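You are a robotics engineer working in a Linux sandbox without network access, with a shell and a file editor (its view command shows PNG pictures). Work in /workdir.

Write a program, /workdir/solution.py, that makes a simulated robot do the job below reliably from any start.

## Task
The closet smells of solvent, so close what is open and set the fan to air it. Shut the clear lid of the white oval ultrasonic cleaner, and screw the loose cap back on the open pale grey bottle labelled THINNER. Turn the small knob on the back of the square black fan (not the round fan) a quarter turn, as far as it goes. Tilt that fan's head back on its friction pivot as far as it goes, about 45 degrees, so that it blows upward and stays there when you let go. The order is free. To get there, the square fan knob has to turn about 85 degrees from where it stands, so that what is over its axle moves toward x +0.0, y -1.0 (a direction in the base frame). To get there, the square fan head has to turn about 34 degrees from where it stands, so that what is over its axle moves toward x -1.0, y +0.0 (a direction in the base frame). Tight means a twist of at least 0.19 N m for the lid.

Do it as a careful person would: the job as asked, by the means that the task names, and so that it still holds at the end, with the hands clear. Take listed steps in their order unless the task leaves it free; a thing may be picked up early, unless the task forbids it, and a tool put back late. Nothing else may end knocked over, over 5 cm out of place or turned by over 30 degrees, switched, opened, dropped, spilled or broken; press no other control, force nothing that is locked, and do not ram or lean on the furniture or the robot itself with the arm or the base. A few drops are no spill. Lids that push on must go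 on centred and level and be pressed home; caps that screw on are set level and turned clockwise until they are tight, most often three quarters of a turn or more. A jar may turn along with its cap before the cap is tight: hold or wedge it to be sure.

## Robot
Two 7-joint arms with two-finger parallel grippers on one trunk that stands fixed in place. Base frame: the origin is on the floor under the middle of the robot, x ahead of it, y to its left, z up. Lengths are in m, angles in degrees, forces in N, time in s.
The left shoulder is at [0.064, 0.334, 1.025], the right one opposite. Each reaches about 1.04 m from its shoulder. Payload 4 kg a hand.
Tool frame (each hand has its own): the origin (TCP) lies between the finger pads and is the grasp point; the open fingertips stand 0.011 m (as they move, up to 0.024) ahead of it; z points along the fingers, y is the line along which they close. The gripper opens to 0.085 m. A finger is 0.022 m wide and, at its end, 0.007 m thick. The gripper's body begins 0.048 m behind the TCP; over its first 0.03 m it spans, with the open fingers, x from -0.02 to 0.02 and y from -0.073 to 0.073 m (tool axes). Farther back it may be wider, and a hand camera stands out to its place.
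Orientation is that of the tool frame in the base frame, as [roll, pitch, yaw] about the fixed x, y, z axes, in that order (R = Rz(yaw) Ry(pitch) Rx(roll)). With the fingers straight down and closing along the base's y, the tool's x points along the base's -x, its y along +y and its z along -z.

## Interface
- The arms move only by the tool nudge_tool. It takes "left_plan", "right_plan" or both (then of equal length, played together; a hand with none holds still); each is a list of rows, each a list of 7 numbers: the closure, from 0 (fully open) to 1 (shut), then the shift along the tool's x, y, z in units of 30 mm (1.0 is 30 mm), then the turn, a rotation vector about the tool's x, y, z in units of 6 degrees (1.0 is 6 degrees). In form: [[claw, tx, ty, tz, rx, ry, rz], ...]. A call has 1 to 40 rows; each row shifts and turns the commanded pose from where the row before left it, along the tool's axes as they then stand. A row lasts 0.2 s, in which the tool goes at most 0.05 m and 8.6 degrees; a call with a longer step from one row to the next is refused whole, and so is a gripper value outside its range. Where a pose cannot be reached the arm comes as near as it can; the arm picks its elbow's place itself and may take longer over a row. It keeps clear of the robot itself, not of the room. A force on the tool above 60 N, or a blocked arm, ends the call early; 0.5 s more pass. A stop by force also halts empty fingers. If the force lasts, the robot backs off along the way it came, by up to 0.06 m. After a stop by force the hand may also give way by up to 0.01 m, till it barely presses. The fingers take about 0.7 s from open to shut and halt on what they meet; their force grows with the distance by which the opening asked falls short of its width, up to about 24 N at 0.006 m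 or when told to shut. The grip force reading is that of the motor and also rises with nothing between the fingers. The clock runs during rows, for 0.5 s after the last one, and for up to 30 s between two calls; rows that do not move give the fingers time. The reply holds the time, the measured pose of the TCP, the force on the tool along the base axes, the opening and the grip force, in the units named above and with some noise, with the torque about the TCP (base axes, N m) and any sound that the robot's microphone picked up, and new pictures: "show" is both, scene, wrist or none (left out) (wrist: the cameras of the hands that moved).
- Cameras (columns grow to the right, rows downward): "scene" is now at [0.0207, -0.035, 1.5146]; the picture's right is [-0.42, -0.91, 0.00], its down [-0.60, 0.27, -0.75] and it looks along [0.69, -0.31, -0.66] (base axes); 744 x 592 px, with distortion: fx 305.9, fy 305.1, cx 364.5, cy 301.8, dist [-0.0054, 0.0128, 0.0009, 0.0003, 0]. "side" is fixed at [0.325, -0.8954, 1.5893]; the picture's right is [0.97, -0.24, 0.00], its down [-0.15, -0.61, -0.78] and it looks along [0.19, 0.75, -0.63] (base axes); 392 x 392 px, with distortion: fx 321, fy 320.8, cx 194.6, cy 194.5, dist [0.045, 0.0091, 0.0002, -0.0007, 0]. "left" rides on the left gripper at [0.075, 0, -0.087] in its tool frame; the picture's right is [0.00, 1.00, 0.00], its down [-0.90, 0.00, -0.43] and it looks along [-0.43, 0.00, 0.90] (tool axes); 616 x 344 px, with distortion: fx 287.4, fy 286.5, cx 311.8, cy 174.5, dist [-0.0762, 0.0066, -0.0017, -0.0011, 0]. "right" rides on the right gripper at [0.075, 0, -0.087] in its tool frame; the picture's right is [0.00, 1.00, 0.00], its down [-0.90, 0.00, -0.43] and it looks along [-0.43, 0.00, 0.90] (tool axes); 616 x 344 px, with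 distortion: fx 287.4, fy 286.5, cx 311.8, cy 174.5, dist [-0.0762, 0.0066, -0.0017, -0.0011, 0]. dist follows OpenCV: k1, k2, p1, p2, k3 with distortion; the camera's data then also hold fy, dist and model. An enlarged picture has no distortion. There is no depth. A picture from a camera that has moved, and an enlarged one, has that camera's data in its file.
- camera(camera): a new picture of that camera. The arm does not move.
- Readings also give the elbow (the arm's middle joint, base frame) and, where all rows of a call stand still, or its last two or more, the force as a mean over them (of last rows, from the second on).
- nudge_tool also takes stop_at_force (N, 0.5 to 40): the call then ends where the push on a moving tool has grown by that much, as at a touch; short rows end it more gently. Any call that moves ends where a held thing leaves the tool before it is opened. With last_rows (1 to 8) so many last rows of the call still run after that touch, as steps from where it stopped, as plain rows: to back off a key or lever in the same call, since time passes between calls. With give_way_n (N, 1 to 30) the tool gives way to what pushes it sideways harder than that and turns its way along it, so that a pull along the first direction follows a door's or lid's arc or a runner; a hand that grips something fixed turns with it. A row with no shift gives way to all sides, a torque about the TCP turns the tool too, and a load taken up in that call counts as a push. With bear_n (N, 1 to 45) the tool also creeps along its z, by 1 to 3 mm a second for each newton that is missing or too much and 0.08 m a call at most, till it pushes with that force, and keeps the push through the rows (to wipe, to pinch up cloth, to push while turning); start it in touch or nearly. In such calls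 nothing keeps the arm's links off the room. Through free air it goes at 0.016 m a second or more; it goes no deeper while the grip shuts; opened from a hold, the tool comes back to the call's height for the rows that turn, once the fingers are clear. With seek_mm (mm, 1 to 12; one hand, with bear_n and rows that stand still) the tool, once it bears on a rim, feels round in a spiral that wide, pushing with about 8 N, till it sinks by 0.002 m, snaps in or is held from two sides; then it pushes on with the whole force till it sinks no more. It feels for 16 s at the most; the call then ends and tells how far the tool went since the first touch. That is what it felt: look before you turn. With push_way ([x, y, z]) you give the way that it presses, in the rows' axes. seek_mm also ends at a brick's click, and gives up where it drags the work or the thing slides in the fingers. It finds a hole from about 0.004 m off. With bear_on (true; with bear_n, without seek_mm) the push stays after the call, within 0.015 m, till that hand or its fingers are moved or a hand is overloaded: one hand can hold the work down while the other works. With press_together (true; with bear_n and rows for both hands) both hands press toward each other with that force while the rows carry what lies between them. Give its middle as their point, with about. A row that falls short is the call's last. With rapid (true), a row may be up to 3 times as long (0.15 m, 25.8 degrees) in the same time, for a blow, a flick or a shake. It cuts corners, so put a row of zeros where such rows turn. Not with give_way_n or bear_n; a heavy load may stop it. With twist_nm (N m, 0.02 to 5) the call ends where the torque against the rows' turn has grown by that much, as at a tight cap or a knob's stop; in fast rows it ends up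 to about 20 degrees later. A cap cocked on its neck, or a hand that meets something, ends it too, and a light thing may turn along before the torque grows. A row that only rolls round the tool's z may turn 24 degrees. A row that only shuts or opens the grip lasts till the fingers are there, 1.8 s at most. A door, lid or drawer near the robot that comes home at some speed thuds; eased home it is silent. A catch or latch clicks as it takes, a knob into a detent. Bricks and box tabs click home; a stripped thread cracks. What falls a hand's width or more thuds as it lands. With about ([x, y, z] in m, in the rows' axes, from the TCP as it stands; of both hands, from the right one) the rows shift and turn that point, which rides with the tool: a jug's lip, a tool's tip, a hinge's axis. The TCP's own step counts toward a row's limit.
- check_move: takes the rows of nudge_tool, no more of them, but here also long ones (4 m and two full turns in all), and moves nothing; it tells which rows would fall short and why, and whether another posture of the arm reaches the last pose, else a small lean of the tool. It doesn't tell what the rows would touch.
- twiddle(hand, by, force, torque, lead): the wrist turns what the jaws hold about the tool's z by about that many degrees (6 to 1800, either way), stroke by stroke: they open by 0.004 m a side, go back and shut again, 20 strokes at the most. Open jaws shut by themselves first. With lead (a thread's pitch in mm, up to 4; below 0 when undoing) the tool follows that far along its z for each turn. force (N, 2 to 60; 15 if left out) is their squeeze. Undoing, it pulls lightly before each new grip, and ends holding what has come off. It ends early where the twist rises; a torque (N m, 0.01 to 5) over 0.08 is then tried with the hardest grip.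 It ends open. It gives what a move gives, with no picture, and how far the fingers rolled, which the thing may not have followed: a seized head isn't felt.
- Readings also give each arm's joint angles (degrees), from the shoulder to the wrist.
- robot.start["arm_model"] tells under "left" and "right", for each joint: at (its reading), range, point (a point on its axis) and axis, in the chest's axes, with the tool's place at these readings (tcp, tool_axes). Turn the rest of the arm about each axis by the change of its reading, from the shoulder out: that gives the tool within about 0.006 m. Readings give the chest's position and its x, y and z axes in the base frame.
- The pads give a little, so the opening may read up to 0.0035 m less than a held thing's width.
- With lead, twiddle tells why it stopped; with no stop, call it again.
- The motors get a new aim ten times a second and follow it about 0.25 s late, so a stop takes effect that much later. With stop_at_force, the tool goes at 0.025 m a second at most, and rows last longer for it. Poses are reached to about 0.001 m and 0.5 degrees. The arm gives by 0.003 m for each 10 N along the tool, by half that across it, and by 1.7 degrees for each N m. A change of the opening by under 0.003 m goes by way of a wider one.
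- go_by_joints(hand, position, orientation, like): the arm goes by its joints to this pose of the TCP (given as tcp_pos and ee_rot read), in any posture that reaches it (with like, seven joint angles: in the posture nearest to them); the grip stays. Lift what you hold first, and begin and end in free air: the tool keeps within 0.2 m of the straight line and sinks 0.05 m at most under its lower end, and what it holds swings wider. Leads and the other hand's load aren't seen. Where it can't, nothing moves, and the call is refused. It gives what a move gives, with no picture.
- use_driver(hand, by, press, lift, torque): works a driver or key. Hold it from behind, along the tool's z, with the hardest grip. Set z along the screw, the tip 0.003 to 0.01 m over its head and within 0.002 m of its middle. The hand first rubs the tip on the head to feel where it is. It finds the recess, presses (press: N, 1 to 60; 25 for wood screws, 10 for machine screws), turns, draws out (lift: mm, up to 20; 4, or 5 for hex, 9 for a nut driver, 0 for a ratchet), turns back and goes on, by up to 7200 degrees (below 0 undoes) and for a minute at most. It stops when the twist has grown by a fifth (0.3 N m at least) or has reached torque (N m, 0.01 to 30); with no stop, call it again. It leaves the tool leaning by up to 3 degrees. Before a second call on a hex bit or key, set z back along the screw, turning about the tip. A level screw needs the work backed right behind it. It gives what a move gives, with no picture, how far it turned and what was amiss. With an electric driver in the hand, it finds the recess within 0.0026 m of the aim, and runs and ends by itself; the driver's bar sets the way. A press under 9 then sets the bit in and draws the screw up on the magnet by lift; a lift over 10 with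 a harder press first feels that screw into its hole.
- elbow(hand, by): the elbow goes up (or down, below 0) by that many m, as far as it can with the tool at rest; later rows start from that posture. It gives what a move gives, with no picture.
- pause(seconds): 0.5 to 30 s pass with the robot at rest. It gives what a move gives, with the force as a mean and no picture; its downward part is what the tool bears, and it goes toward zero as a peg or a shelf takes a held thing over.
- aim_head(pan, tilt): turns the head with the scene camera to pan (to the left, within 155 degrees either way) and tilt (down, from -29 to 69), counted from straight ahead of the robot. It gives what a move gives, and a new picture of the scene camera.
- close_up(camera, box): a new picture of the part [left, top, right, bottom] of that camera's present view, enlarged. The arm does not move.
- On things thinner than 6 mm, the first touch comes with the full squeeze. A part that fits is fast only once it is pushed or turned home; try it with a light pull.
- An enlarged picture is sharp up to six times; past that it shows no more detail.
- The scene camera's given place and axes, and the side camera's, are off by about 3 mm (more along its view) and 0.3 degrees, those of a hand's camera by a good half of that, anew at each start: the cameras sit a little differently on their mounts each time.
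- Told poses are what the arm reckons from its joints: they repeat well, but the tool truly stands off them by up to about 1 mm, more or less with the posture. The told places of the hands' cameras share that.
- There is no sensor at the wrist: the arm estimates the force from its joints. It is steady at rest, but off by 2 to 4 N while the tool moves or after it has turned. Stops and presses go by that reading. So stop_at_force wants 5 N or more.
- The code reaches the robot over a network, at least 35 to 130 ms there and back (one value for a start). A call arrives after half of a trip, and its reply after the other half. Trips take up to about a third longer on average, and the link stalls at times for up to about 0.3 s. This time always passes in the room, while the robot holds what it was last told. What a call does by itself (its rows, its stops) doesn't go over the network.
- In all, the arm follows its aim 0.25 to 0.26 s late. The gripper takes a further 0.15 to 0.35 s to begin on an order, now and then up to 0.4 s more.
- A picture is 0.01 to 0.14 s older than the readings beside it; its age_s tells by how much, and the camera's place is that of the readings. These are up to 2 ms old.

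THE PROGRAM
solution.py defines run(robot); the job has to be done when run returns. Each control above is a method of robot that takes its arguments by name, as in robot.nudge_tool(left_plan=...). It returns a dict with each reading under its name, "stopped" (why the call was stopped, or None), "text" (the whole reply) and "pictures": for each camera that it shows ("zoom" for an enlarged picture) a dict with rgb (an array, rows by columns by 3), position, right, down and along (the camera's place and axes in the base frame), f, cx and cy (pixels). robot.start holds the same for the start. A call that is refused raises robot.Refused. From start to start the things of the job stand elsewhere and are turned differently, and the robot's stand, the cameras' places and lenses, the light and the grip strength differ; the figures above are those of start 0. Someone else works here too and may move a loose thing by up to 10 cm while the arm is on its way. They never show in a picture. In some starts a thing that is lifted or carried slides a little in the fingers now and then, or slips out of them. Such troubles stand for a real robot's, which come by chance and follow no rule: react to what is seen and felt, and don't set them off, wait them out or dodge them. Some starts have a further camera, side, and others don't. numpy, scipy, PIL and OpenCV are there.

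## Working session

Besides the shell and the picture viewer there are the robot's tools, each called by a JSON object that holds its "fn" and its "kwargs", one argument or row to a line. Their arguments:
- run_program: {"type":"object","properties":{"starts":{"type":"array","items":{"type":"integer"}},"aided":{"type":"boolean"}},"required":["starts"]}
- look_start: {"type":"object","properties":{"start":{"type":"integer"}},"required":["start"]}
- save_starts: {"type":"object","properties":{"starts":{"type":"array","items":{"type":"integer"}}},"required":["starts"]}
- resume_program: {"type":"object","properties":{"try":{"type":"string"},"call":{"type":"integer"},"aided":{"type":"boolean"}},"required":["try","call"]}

Start 0 reads:
time_s: 0.0
left_tcp_pos: [0.4587, -0.0396, 1.1638]
left_ee_rot: [180.0, 0.1, 179.9]
left_contact_force: [0.0, 0.0, 0.0]
left_torque: [0.0, 0.0, 0.0]
left_gripper_width: 0.0852
left_gripper_force: 0.1
left_joint angles: [43.9, 36.1, 3.7, 33.6, -2.3, 110.3, 138.4]
left_elbow: [0.2431, 0.1619, 1.364]
right_tcp_pos: [0.3129, -0.3367, 1.2286]
right_ee_rot: [-180.0, 0.0, -180.0]
right_contact_force: [0.0, 0.0, 0.0]
right_torque: [0.0, 0.0, 0.0]
right_gripper_width: 0.0852
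right_gripper_force: 0.1
right_joint angles: [81.4, -19.0, 53.0, 80.0, 16.2, 110.9, 156.0]
right_elbow: [0.0479, -0.4619, 1.4238]
chest position: [0.0001, -0.0001, 1.0246]
chest axes: [[1.0, -0.0002, 0.0], [0.0002, 1.0, 0.0], [0.0, 0.0, 1.0]]
head pan, tilt: [-24.5, 41.0]
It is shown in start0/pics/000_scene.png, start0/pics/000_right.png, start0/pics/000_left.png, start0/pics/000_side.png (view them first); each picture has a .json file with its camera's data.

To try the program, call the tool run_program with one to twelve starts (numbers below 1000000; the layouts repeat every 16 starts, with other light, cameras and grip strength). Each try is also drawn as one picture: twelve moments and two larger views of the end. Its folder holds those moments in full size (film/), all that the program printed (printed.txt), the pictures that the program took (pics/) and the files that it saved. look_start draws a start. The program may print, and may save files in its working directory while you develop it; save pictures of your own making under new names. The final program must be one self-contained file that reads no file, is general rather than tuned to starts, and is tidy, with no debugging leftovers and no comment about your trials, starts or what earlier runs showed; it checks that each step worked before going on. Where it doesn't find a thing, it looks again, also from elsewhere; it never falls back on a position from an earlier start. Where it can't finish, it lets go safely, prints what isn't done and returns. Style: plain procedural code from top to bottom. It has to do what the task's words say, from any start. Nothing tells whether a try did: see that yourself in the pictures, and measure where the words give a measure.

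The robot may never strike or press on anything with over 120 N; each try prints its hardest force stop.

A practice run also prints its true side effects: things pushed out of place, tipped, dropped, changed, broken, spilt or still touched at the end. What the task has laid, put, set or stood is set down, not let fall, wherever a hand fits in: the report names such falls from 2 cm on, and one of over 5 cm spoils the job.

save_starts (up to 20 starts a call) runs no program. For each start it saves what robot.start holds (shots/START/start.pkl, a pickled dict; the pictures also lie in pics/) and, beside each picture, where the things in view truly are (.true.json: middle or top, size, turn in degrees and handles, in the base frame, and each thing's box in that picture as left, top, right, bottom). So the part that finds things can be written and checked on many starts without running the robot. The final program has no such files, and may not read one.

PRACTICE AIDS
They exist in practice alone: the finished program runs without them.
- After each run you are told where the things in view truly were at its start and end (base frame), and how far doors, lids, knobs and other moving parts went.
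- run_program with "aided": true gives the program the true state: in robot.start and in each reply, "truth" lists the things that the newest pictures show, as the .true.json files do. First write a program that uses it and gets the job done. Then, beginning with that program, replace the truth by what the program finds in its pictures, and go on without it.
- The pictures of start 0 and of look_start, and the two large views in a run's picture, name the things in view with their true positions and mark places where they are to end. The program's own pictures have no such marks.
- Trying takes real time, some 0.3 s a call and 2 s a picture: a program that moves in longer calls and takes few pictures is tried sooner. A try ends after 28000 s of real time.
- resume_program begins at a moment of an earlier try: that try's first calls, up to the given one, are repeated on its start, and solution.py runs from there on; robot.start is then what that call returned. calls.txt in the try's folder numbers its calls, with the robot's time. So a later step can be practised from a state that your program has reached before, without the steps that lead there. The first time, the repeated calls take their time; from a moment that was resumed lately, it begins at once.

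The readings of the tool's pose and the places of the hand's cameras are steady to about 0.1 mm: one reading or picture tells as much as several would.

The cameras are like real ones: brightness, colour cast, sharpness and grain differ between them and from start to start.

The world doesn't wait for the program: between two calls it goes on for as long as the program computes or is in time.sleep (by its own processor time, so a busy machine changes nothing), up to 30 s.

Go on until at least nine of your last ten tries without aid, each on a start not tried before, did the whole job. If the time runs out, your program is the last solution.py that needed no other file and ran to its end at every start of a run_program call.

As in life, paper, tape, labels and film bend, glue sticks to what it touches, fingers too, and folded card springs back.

```bash
cd /workdir; ls -laR . | head -50; cat start0/pics/*.json; nproc; python3 -c "import cv2, scipy, numpy; print(cv2.__version__, scipy.__version__, numpy.__version__)"; pip list 2>/dev/null
```

```text
.:
total 16
drwxr-xr-x  4 agent agent 4096 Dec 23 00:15 .
drwxr-xr-x 22 root  root  4096 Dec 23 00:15 ..
drwxr-xr-x  2 agent agent 4096 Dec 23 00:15 pics
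drwxr-xr-x  3 agent agent 4096 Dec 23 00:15 start0

./pics:
total 8
drwxr-xr-x 2 agent agent 4096 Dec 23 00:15 .
drwxr-xr-x 4 agent agent 4096 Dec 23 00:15 ..

./start0:
total 12
drwxr-xr-x 3 agent agent 4096 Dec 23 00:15 .
drwxr-xr-x 4 agent agent 4096 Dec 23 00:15 ..
drwxr-xr-x 2 agent agent 4096 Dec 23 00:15 pics

./start0/pics:
total 1704
drwxr-xr-x 2 agent agent   4096 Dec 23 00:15 .
drwxr-xr-x 3 agent agent   4096 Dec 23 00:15 ..
-rw-r--r-- 1 agent agent    277 Jan  1  1970 000_left.json
-rw-r--r-- 1 agent agent 307836 Jan  1  1970 000_left.png
-rw-r--r-- 1 agent agent    270 Jan  1  1970 000_right.json
-rw-r--r-- 1 agent agent 352502 Jan  1  1970 000_right.png
-rw-r--r-- 1 agent agent    277 Jan  1  1970 000_scene.json
-rw-r--r-- 1 agent agent 764938 Jan  1  1970 000_scene.png
-rw-r--r-- 1 agent agent    274 Jan  1  1970 000_side.json
-rw-r--r-- 1 agent agent 284198 Jan  1  1970 000_side.png
{"position": [0.3847, -0.0392, 1.2512], "right": [0.0007, 1.0, 0.0001], "down": [0.9019, -0.0007, 0.4319], "along": [0.4319, -0.0001, -0.9019], "f": 287.4, "cx": 311.8, "cy": 174.5, "fy": 286.5, "dist": [-0.0762, 0.0066, -0.0017, -0.0011, 0], "model": "radial", "age_s": 0.024}{"position": [0.2373, -0.336, 1.3157], "right": [-0.0005, 1.0, 0.0009], "down": [0.9025, 0.0, 0.4305], "along": [0.4305, 0.001, -0.9025], "f": 287.4, "cx": 311.8, "cy": 174.5, "fy": 286.5, "dist": [-0.0762, 0.0066, -0.0017, -0.0011, 0], "model": "radial", "age_s": 0.04}{"position": [0.0207, -0.035, 1.5146], "right": [-0.4153, -0.9097, 0.0], "down": [-0.5971, 0.2726, -0.7544], "along": [0.6863, -0.3133, -0.6564], "f": 305.9, "cx": 364.5, "cy": 301.8, "fy": 305.1, "dist": [-0.0054, 0.0128, 0.0009, 0.0003, 0], "model": "radial", "age_s": 0.045}{"position": [0.325, -0.8954, 1.5893], "right": [0.9697, -0.2444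, 0.0], "down": [-0.1541, -0.6115, -0.7761], "along": [0.1897, 0.7526, -0.6306], "f": 321.0, "cx": 194.6, "cy": 194.5, "fy": 320.8, "dist": [0.045, 0.0091, 0.0002, -0.0007, 0], "model": "radial", "age_s": 0.04}2
4.12.0 1.16.1 2.3.5
```

View /workdir/start0/pics/000_scene.png

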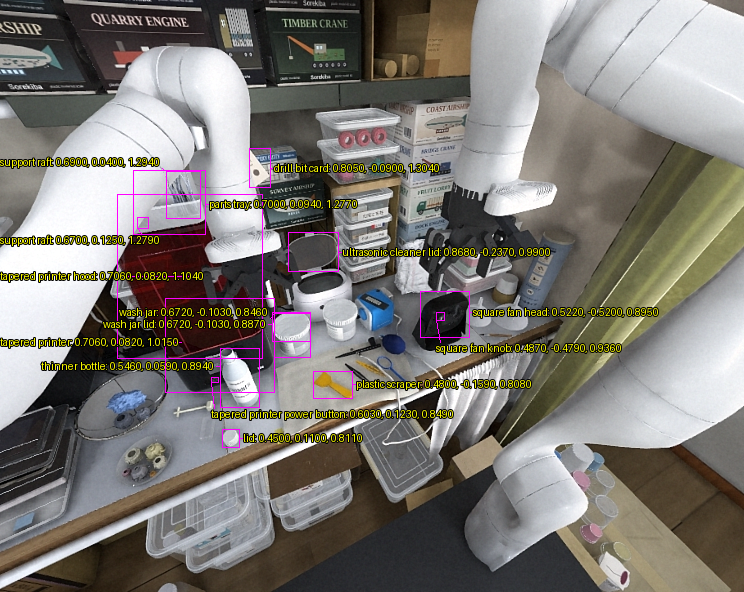

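View /workdir/start0/pics/000_right.png

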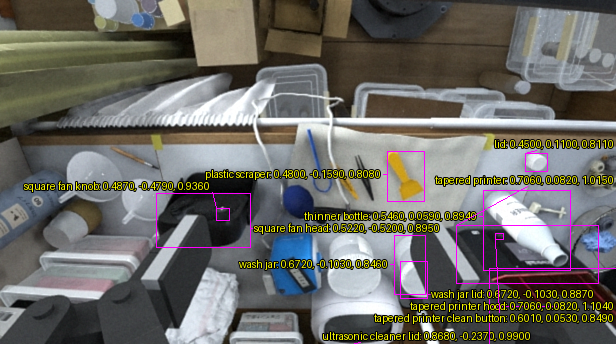

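View /workdir/start0/pics/000_left.png

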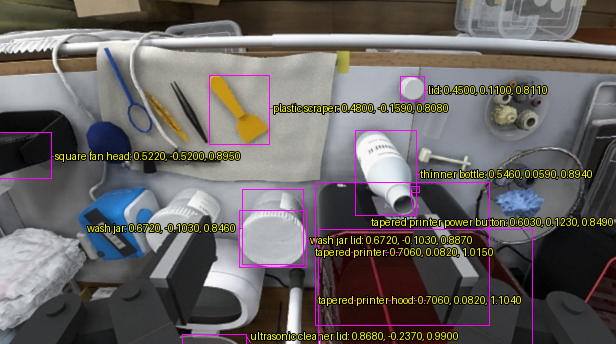

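View /workdir/start0/pics/000_side.png

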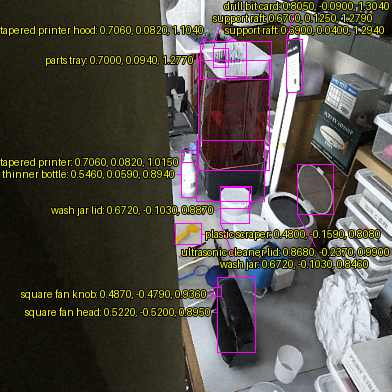

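{"fn": "save_starts", "kwargs": {
  "starts": [0,1,2,3,4,5,6,7,8,9,10,11,12,13,14,15,16,17,18,19]
}}

```text
shots/0: start.pkl, pics/000_scene.true.json, pics/000_right.true.json, pics/000_left.true.json, pics/000_side.true.json
shots/1: start.pkl, pics/000_scene.true.json, pics/000_right.true.json, pics/000_left.true.json, pics/000_side.true.json
shots/2: start.pkl, pics/000_scene.true.json, pics/000_right.true.json, pics/000_left.true.json, pics/000_side.true.json
shots/3: start.pkl, pics/000_scene.true.json, pics/000_right.true.json, pics/000_left.true.json, pics/000_side.true.json
shots/4: start.pkl, pics/000_scene.true.json, pics/000_right.true.json, pics/000_left.true.json, pics/000_side.true.json
shots/5: start.pkl, pics/000_scene.true.json, pics/000_right.true.json, pics/000_left.true.json, pics/000_side.true.json
shots/6: start.pkl, pics/000_scene.true.json, pics/000_right.true.json, pics/000_left.true.json, pics/000_side.true.json
shots/7: start.pkl, pics/000_scene.true.json, pics/000_right.true.json, pics/000_left.true.json, pics/000_side.true.json
shots/8: start.pkl, pics/000_scene.true.json, pics/000_right.true.json, pics/000_left.true.json, pics/000_side.true.json
shots/9: start.pkl, pics/000_scene.true.json, pics/000_right.true.json, pics/000_left.true.json, pics/000_side.true.json
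shots/10: start.pkl, pics/000_scene.true.json, pics/000_right.true.json, pics/000_left.true.json, pics/000_side.true.json
shots/11: start.pkl, pics/000_scene.true.json, pics/000_right.true.json, pics/000_left.true.json, pics/000_side.true.json
shots/12: start.pkl, pics/000_scene.true.json, pics/000_right.true.json, pics/000_left.true.json, pics/000_side.true.json
shots/13: start.pkl, pics/000_scene.true.json, pics/000_right.true.json, pics/000_left.true.json, pics/000_side.true.json
shots/14: start.pkl, pics/000_scene.true.json, pics/000_right.true.json, pics/000_left.true.json, pics/000_side.true.json
shots/15: start.pkl, pics/000_scene.true.json, pics/000_right.true.json, pics/000_left.true.json, pics/000_side.true.json
shots/16: start.pkl, pics/000_scene.true.json, pics/000_right.true.json, pics/000_left.true.json, pics/000_side.true.json
shots/17: start.pkl, pics/000_scene.true.json, pics/000_right.true.json, pics/000_left.true.json, pics/000_side.true.json
shots/18: start.pkl, pics/000_scene.true.json, pics/000_right.true.json, pics/000_left.true.json, pics/000_side.true.json
shots/19: start.pkl, pics/000_scene.true.json, pics/000_right.true.json, pics/000_left.true.json, pics/000_side.true.json
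```

```bash
cd /workdir; ls shots/0 shots/0/pics; cat shots/0/pics/000_scene.true.json; echo; python3 -c "
import pickle
d=pickle.load(open('shots/0/start.pkl','rb'))
for k,v in d.items():
    if k=='pictures':
        for c,p in v.items(): print(c,{a:(b if a!='rgb' else b.shape) for a,b in p.items()})
    else: print(k,':',v)
"
```

```text
shots/0:
pics
start.pkl

shots/0/pics:
000_left.json
000_left.png
000_left.true.json
000_right.json
000_right.png
000_right.true.json
000_scene.json
000_scene.png
000_scene.true.json
000_side.json
000_side.png
000_side.true.json
{"time_s": 0.0, "things": [{"name": "ultrasonic cleaner lid", "centre": [0.868, -0.237, 0.99], "handles": [[0.869, -0.237, 1.054]], "moves": "turns", "axis": [0.0, 1.0, 0.0], "pivot": [0.866, -0.237, 0.921], "now": 94.0, "shut_open": [0.0, 100.0], "box": [288, 232, 338, 271]}, {"name": "thinner bottle", "centre": [0.546, 0.059, 0.894], "size": [0.056, 0.056, 0.188], "yaw": -95.0, "tilt": 0, "foot_top_z": [0.8, 0.988], "box": [220, 348, 259, 407]}, {"name": "square fan knob", "centre": [0.487, -0.479, 0.936], "handles": [[0.485, -0.479, 0.935]], "moves": "turns", "axis": [0.99, 0.0, 0.14], "pivot": [0.493, -0.479, 0.937], "now": 0.0, "shut_open": [0.0, 90.0], "box": [436, 312, 444, 320]}, {"name": "square fan head", "centre": [0.522, -0.52, 0.895], "handles": [[0.51, -0.52, 0.963]], "moves": "turns", "axis": [0.0, -1.0, 0.0], "pivot": [0.52, -0.52, 0.895], "now": 8.0, "shut_open": [-30.0, 45.0], "box": [420, 291, 469, 337]}, {"name": "support raft", "centre": [0.69, 0.04, 1.294], "size": [0.04, 0.05, 0.078], "yaw": -90.0, "tilt": 0, "foot_top_z": [1.255, 1.333], "box": [166, 171, 200, 218]}, {"name": "tapered printer hood", "centre": [0.706, 0.082, 1.104], "size": [0.224, 0.201, 0.295], "yaw": -91.0, "tilt":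 0, "foot_top_z": [0.957, 1.252], "box": [117, 194, 262, 358]}, {"name": "support raft", "centre": [0.67, 0.125, 1.279], "size": [0.03, 0.04, 0.048], "yaw": -90.0, "tilt": 0, "foot_top_z": [1.255, 1.303], "box": [137, 217, 148, 228]}, {"name": "parts tray", "centre": [0.7, 0.094, 1.277], "size": [0.198, 0.168, 0.05], "yaw": -91.0, "tilt": 0, "foot_top_z": [1.252, 1.302], "box": [133, 170, 205, 234]}, {"name": "wash jar lid", "centre": [0.672, -0.103, 0.887], "size": [0.103, 0.103, 0.017], "yaw": -90.0, "tilt": 0, "foot_top_z": [0.878, 0.895], "box": [272, 312, 310, 341]}, {"name": "tapered printer clean button", "centre": [0.601, 0.053, 0.849], "handles": [[0.6, 0.053, 0.849]], "moves": "slides", "axis": [1.0, -0.02, 0.0], "now": -0.0, "shut_open": [0.0, 0.002]}, {"name": "plastic scraper", "centre": [0.48, -0.159, 0.808], "size": [0.112, 0.048, 0.006], "yaw": -148.0, "tilt": 0, "foot_top_z": [0.805, 0.811], "box": [313, 371, 352, 398]}, {"name": "drill bit card", "centre": [0.805, -0.09, 1.304], "size": [0.062, 0.004, 0.125], "yaw": -90.0, "tilt": 27, "foot_top_z": [1.234, 1.373], "box": [249, 148, 270, 187]}, {"name": "lid", "centre": [0.45, 0.11, 0.811], "size": [0.031, 0.031, 0.022], "yaw": -90.0, "tilt": 0, "foot_top_z": [0.8, 0.822], "box": [222, 429, 239, 447]}, {"name": "tapered printer power button", "centre": [0.603, 0.123, 0.849], "handles": [[0.601, 0.123, 0.849]], "moves": "slides", "axis": [1.0, -0.02, 0.0], "now": -0.0, "shut_open": [0.0, 0.002], "box": [211, 377, 218, 382]}, {"name": "tapered printer", "centre": [0.706, 0.082, 1.015], "size": [0.228, 0.205, 0.43], "yaw": -91.0, "tilt": 0, "foot_top_z": [0.8, 1.23], "box": [165, 298, 274, 392]}, {"name": "wash jar", "centre": [0.672, -0.103, 0.846], "size": [0.094, 0.094, 0.092], "yaw": -90.0, "tilt": 0, "foot_top_z":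 [0.8, 0.892], "box": [274, 313, 310, 357]}]}
stopped : None
text : time_s: 0.0
left_tcp_pos: [0.4587, -0.0396, 1.1638]
left_ee_rot: [180.0, 0.1, 179.9]
left_contact_force: [0.0, 0.0, 0.0]
left_torque: [0.0, 0.0, 0.0]
left_gripper_width: 0.0852
left_gripper_force: 0.1
left_joint angles: [43.9, 36.1, 3.7, 33.6, -2.3, 110.3, 138.4]
left_elbow: [0.2431, 0.1619, 1.364]
right_tcp_pos: [0.3129, -0.3367, 1.2286]
right_ee_rot: [-180.0, 0.0, -180.0]
right_contact_force: [0.0, 0.0, 0.0]
right_torque: [0.0, 0.0, 0.0]
right_gripper_width: 0.0852
right_gripper_force: 0.1
right_joint angles: [81.4, -19.0, 53.0, 80.0, 16.2, 110.9, 156.0]
right_elbow: [0.0479, -0.4619, 1.4238]
chest position: [0.0001, -0.0001, 1.0246]
chest axes: [[1.0, -0.0002, 0.0], [0.0002, 1.0, 0.0], [0.0, 0.0, 1.0]]
head pan, tilt: [-24.5, 41.0]
time_s : 0.0
left_tcp_pos : [0.4587, -0.0396, 1.1638]
left_ee_rot : [180.0, 0.1, 179.9]
left_contact_force : [0.0, 0.0, 0.0]
left_torque : [0.0, 0.0, 0.0]
left_gripper_width : 0.0852
left_gripper_force : 0.1
left_joint angles : [43.9, 36.1, 3.7, 33.6, -2.3, 110.3, 138.4]
left_elbow : [0.2431, 0.1619, 1.364]
right_tcp_pos : [0.3129, -0.3367, 1.2286]
right_ee_rot : [-180.0, 0.0, -180.0]
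right_contact_force : [0.0, 0.0, 0.0]
right_torque : [0.0, 0.0, 0.0]
right_gripper_width : 0.0852
right_gripper_force : 0.1
right_joint angles : [81.4, -19.0, 53.0, 80.0, 16.2, 110.9, 156.0]
right_elbow : [0.0479, -0.4619, 1.4238]
chest position : [0.0001, -0.0001, 1.0246]
chest axes : [[1.0, -0.0002, 0.0], [0.0002, 1.0, 0.0], [0.0, 0.0, 1.0]]
head pan, tilt : [-24.5, 41.0]
scene {'position': array([ 0.0207, -0.035 ,  1.5146]), 'right': array([-0.4153, -0.9097,  0.    ]), 'down': array([-0.5971,  0.2726, -0.7544]), 'along': array([ 0.6863, -0.3133, -0.6564]), 'f': 305.9, 'cx': 364.5, 'cy': 301.8, 'fy': 305.1, 'dist': array([-0.0054,  0.0128,  0.0009,  0.0003,  0.    ]), 'model': 'radial', 'age_s': 0.045, 'rgb': (592, 744, 3)}
right {'position': array([ 0.2373, -0.336 ,  1.3157]), 'right': array([-5.e-04,  1.e+00,  9.e-04]), 'down': array([0.9025, 0.    , 0.4305]), 'along': array([ 0.4305,  0.001 , -0.9025]), 'f': 287.4, 'cx': 311.8, 'cy': 174.5, 'fy': 286.5, 'dist': array([-0.0762,  0.0066, -0.0017, -0.0011,  0.    ]), 'model': 'radial', 'age_s': 0.04, 'rgb': (344, 616, 3)}
left {'position': array([ 0.3847, -0.0392,  1.2512]), 'right': array([7.e-04, 1.e+00, 1.e-04]), 'down': array([ 9.019e-01, -7.000e-04,  4.319e-01]), 'along': array([ 4.319e-01, -1.000e-04, -9.019e-01]), 'f': 287.4, 'cx': 311.8, 'cy': 174.5, 'fy': 286.5, 'dist': array([-0.0762,  0.0066, -0.0017, -0.0011,  0.    ]), 'model': 'radial', 'age_s': 0.024, 'rgb': (344, 616, 3)}
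side {'position': array([ 0.325 , -0.8954,  1.5893]), 'right': array([ 0.9697, -0.2444,  0.    ]), 'down': array([-0.1541, -0.6115, -0.7761]), 'along': array([ 0.1897,  0.7526, -0.6306]), 'f': 321.0, 'cx': 194.6, 'cy': 194.5, 'fy': 320.8, 'dist': array([ 0.045 ,  0.0091,  0.0002, -0.0007,  0.    ]), 'model': 'radial', 'age_s': 0.04, 'rgb': (392, 392, 3)}
arm_model : {'left': {'at': [43.88, 36.15, 3.66, 33.58, -2.25, 110.26, 138.39], 'range': [[-175.0, 175.0], [-126.0, 126.0], [-175.0, 175.0], [2.0, 145.0], [-175.0, 175.0], [-117.0, 117.0], [-175.0, 175.0]], 'point': [[0.06, 0.33, -0.1284], [0.0637, 0.3339, 0.0], [0.1576, 0.2525, 0.1699], [0.2429, 0.1616, 0.3395], [0.3846, 0.0267, 0.4117], [0.4586, -0.0395, 0.4484], [0.4587, -0.0396, 0.281]], 'axis': [[0.0, 0.0, -1.0], [0.6931, 0.7208, 0.0], [0.4252, -0.4089, 0.8075], [0.6545, 0.7551, 0.0377], [0.7, -0.6241, 0.3472], [0.6652, 0.7466, 0.0009], [0.0014, -0.0001, -1.0]], 'slides': [False, False, False, False, False, False, False], 'tcp': [0.4589, -0.0397, 0.1389], 'tool_axes': [[-1.0, 0.0016, -0.0014], [0.0016, 1.0, -0.0001], [0.0014, -0.0001, -1.0]]}, 'right': {'at': [81.38, -19.03, 53.03, 80.03, 16.16, 110.91, 155.99], 'range': [[-175.0, 175.0], [-126.0, 126.0], [-175.0, 175.0], [2.0, 145.0], [-175.0, 175.0], [-117.0, 117.0], [-175.0, 175.0]], 'point': [[0.06, -0.33, -0.1284], [0.0653, -0.3308, 0.0], [0.0613, -0.3996, 0.1989], [0.048, -0.4621, 0.3994], [0.2228, -0.3775, 0.4755], [0.3131, -0.3371, 0.5133], [0.313, -0.3369, 0.3458]], 'axis': [[0.0, 0.0, 1.0], [-0.9887, 0.1499, 0.0], [0.0489, 0.3223, -0.9454], [-0.4814, 0.8369, 0.2605], [-0.8535, -0.3799, -0.3568], [-0.4068, 0.9135, 0.0006], [0.0004, -0.0005, 1.0]], 'slides': [False, False, False, False, False, False, False], 'tcp': [0.313, -0.3368, 0.2038], 'tool_axes': [[-1.0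, 0.0001, 0.0004], [0.0001, 1.0, 0.0005], [-0.0004, 0.0005, -1.0]]}}
```

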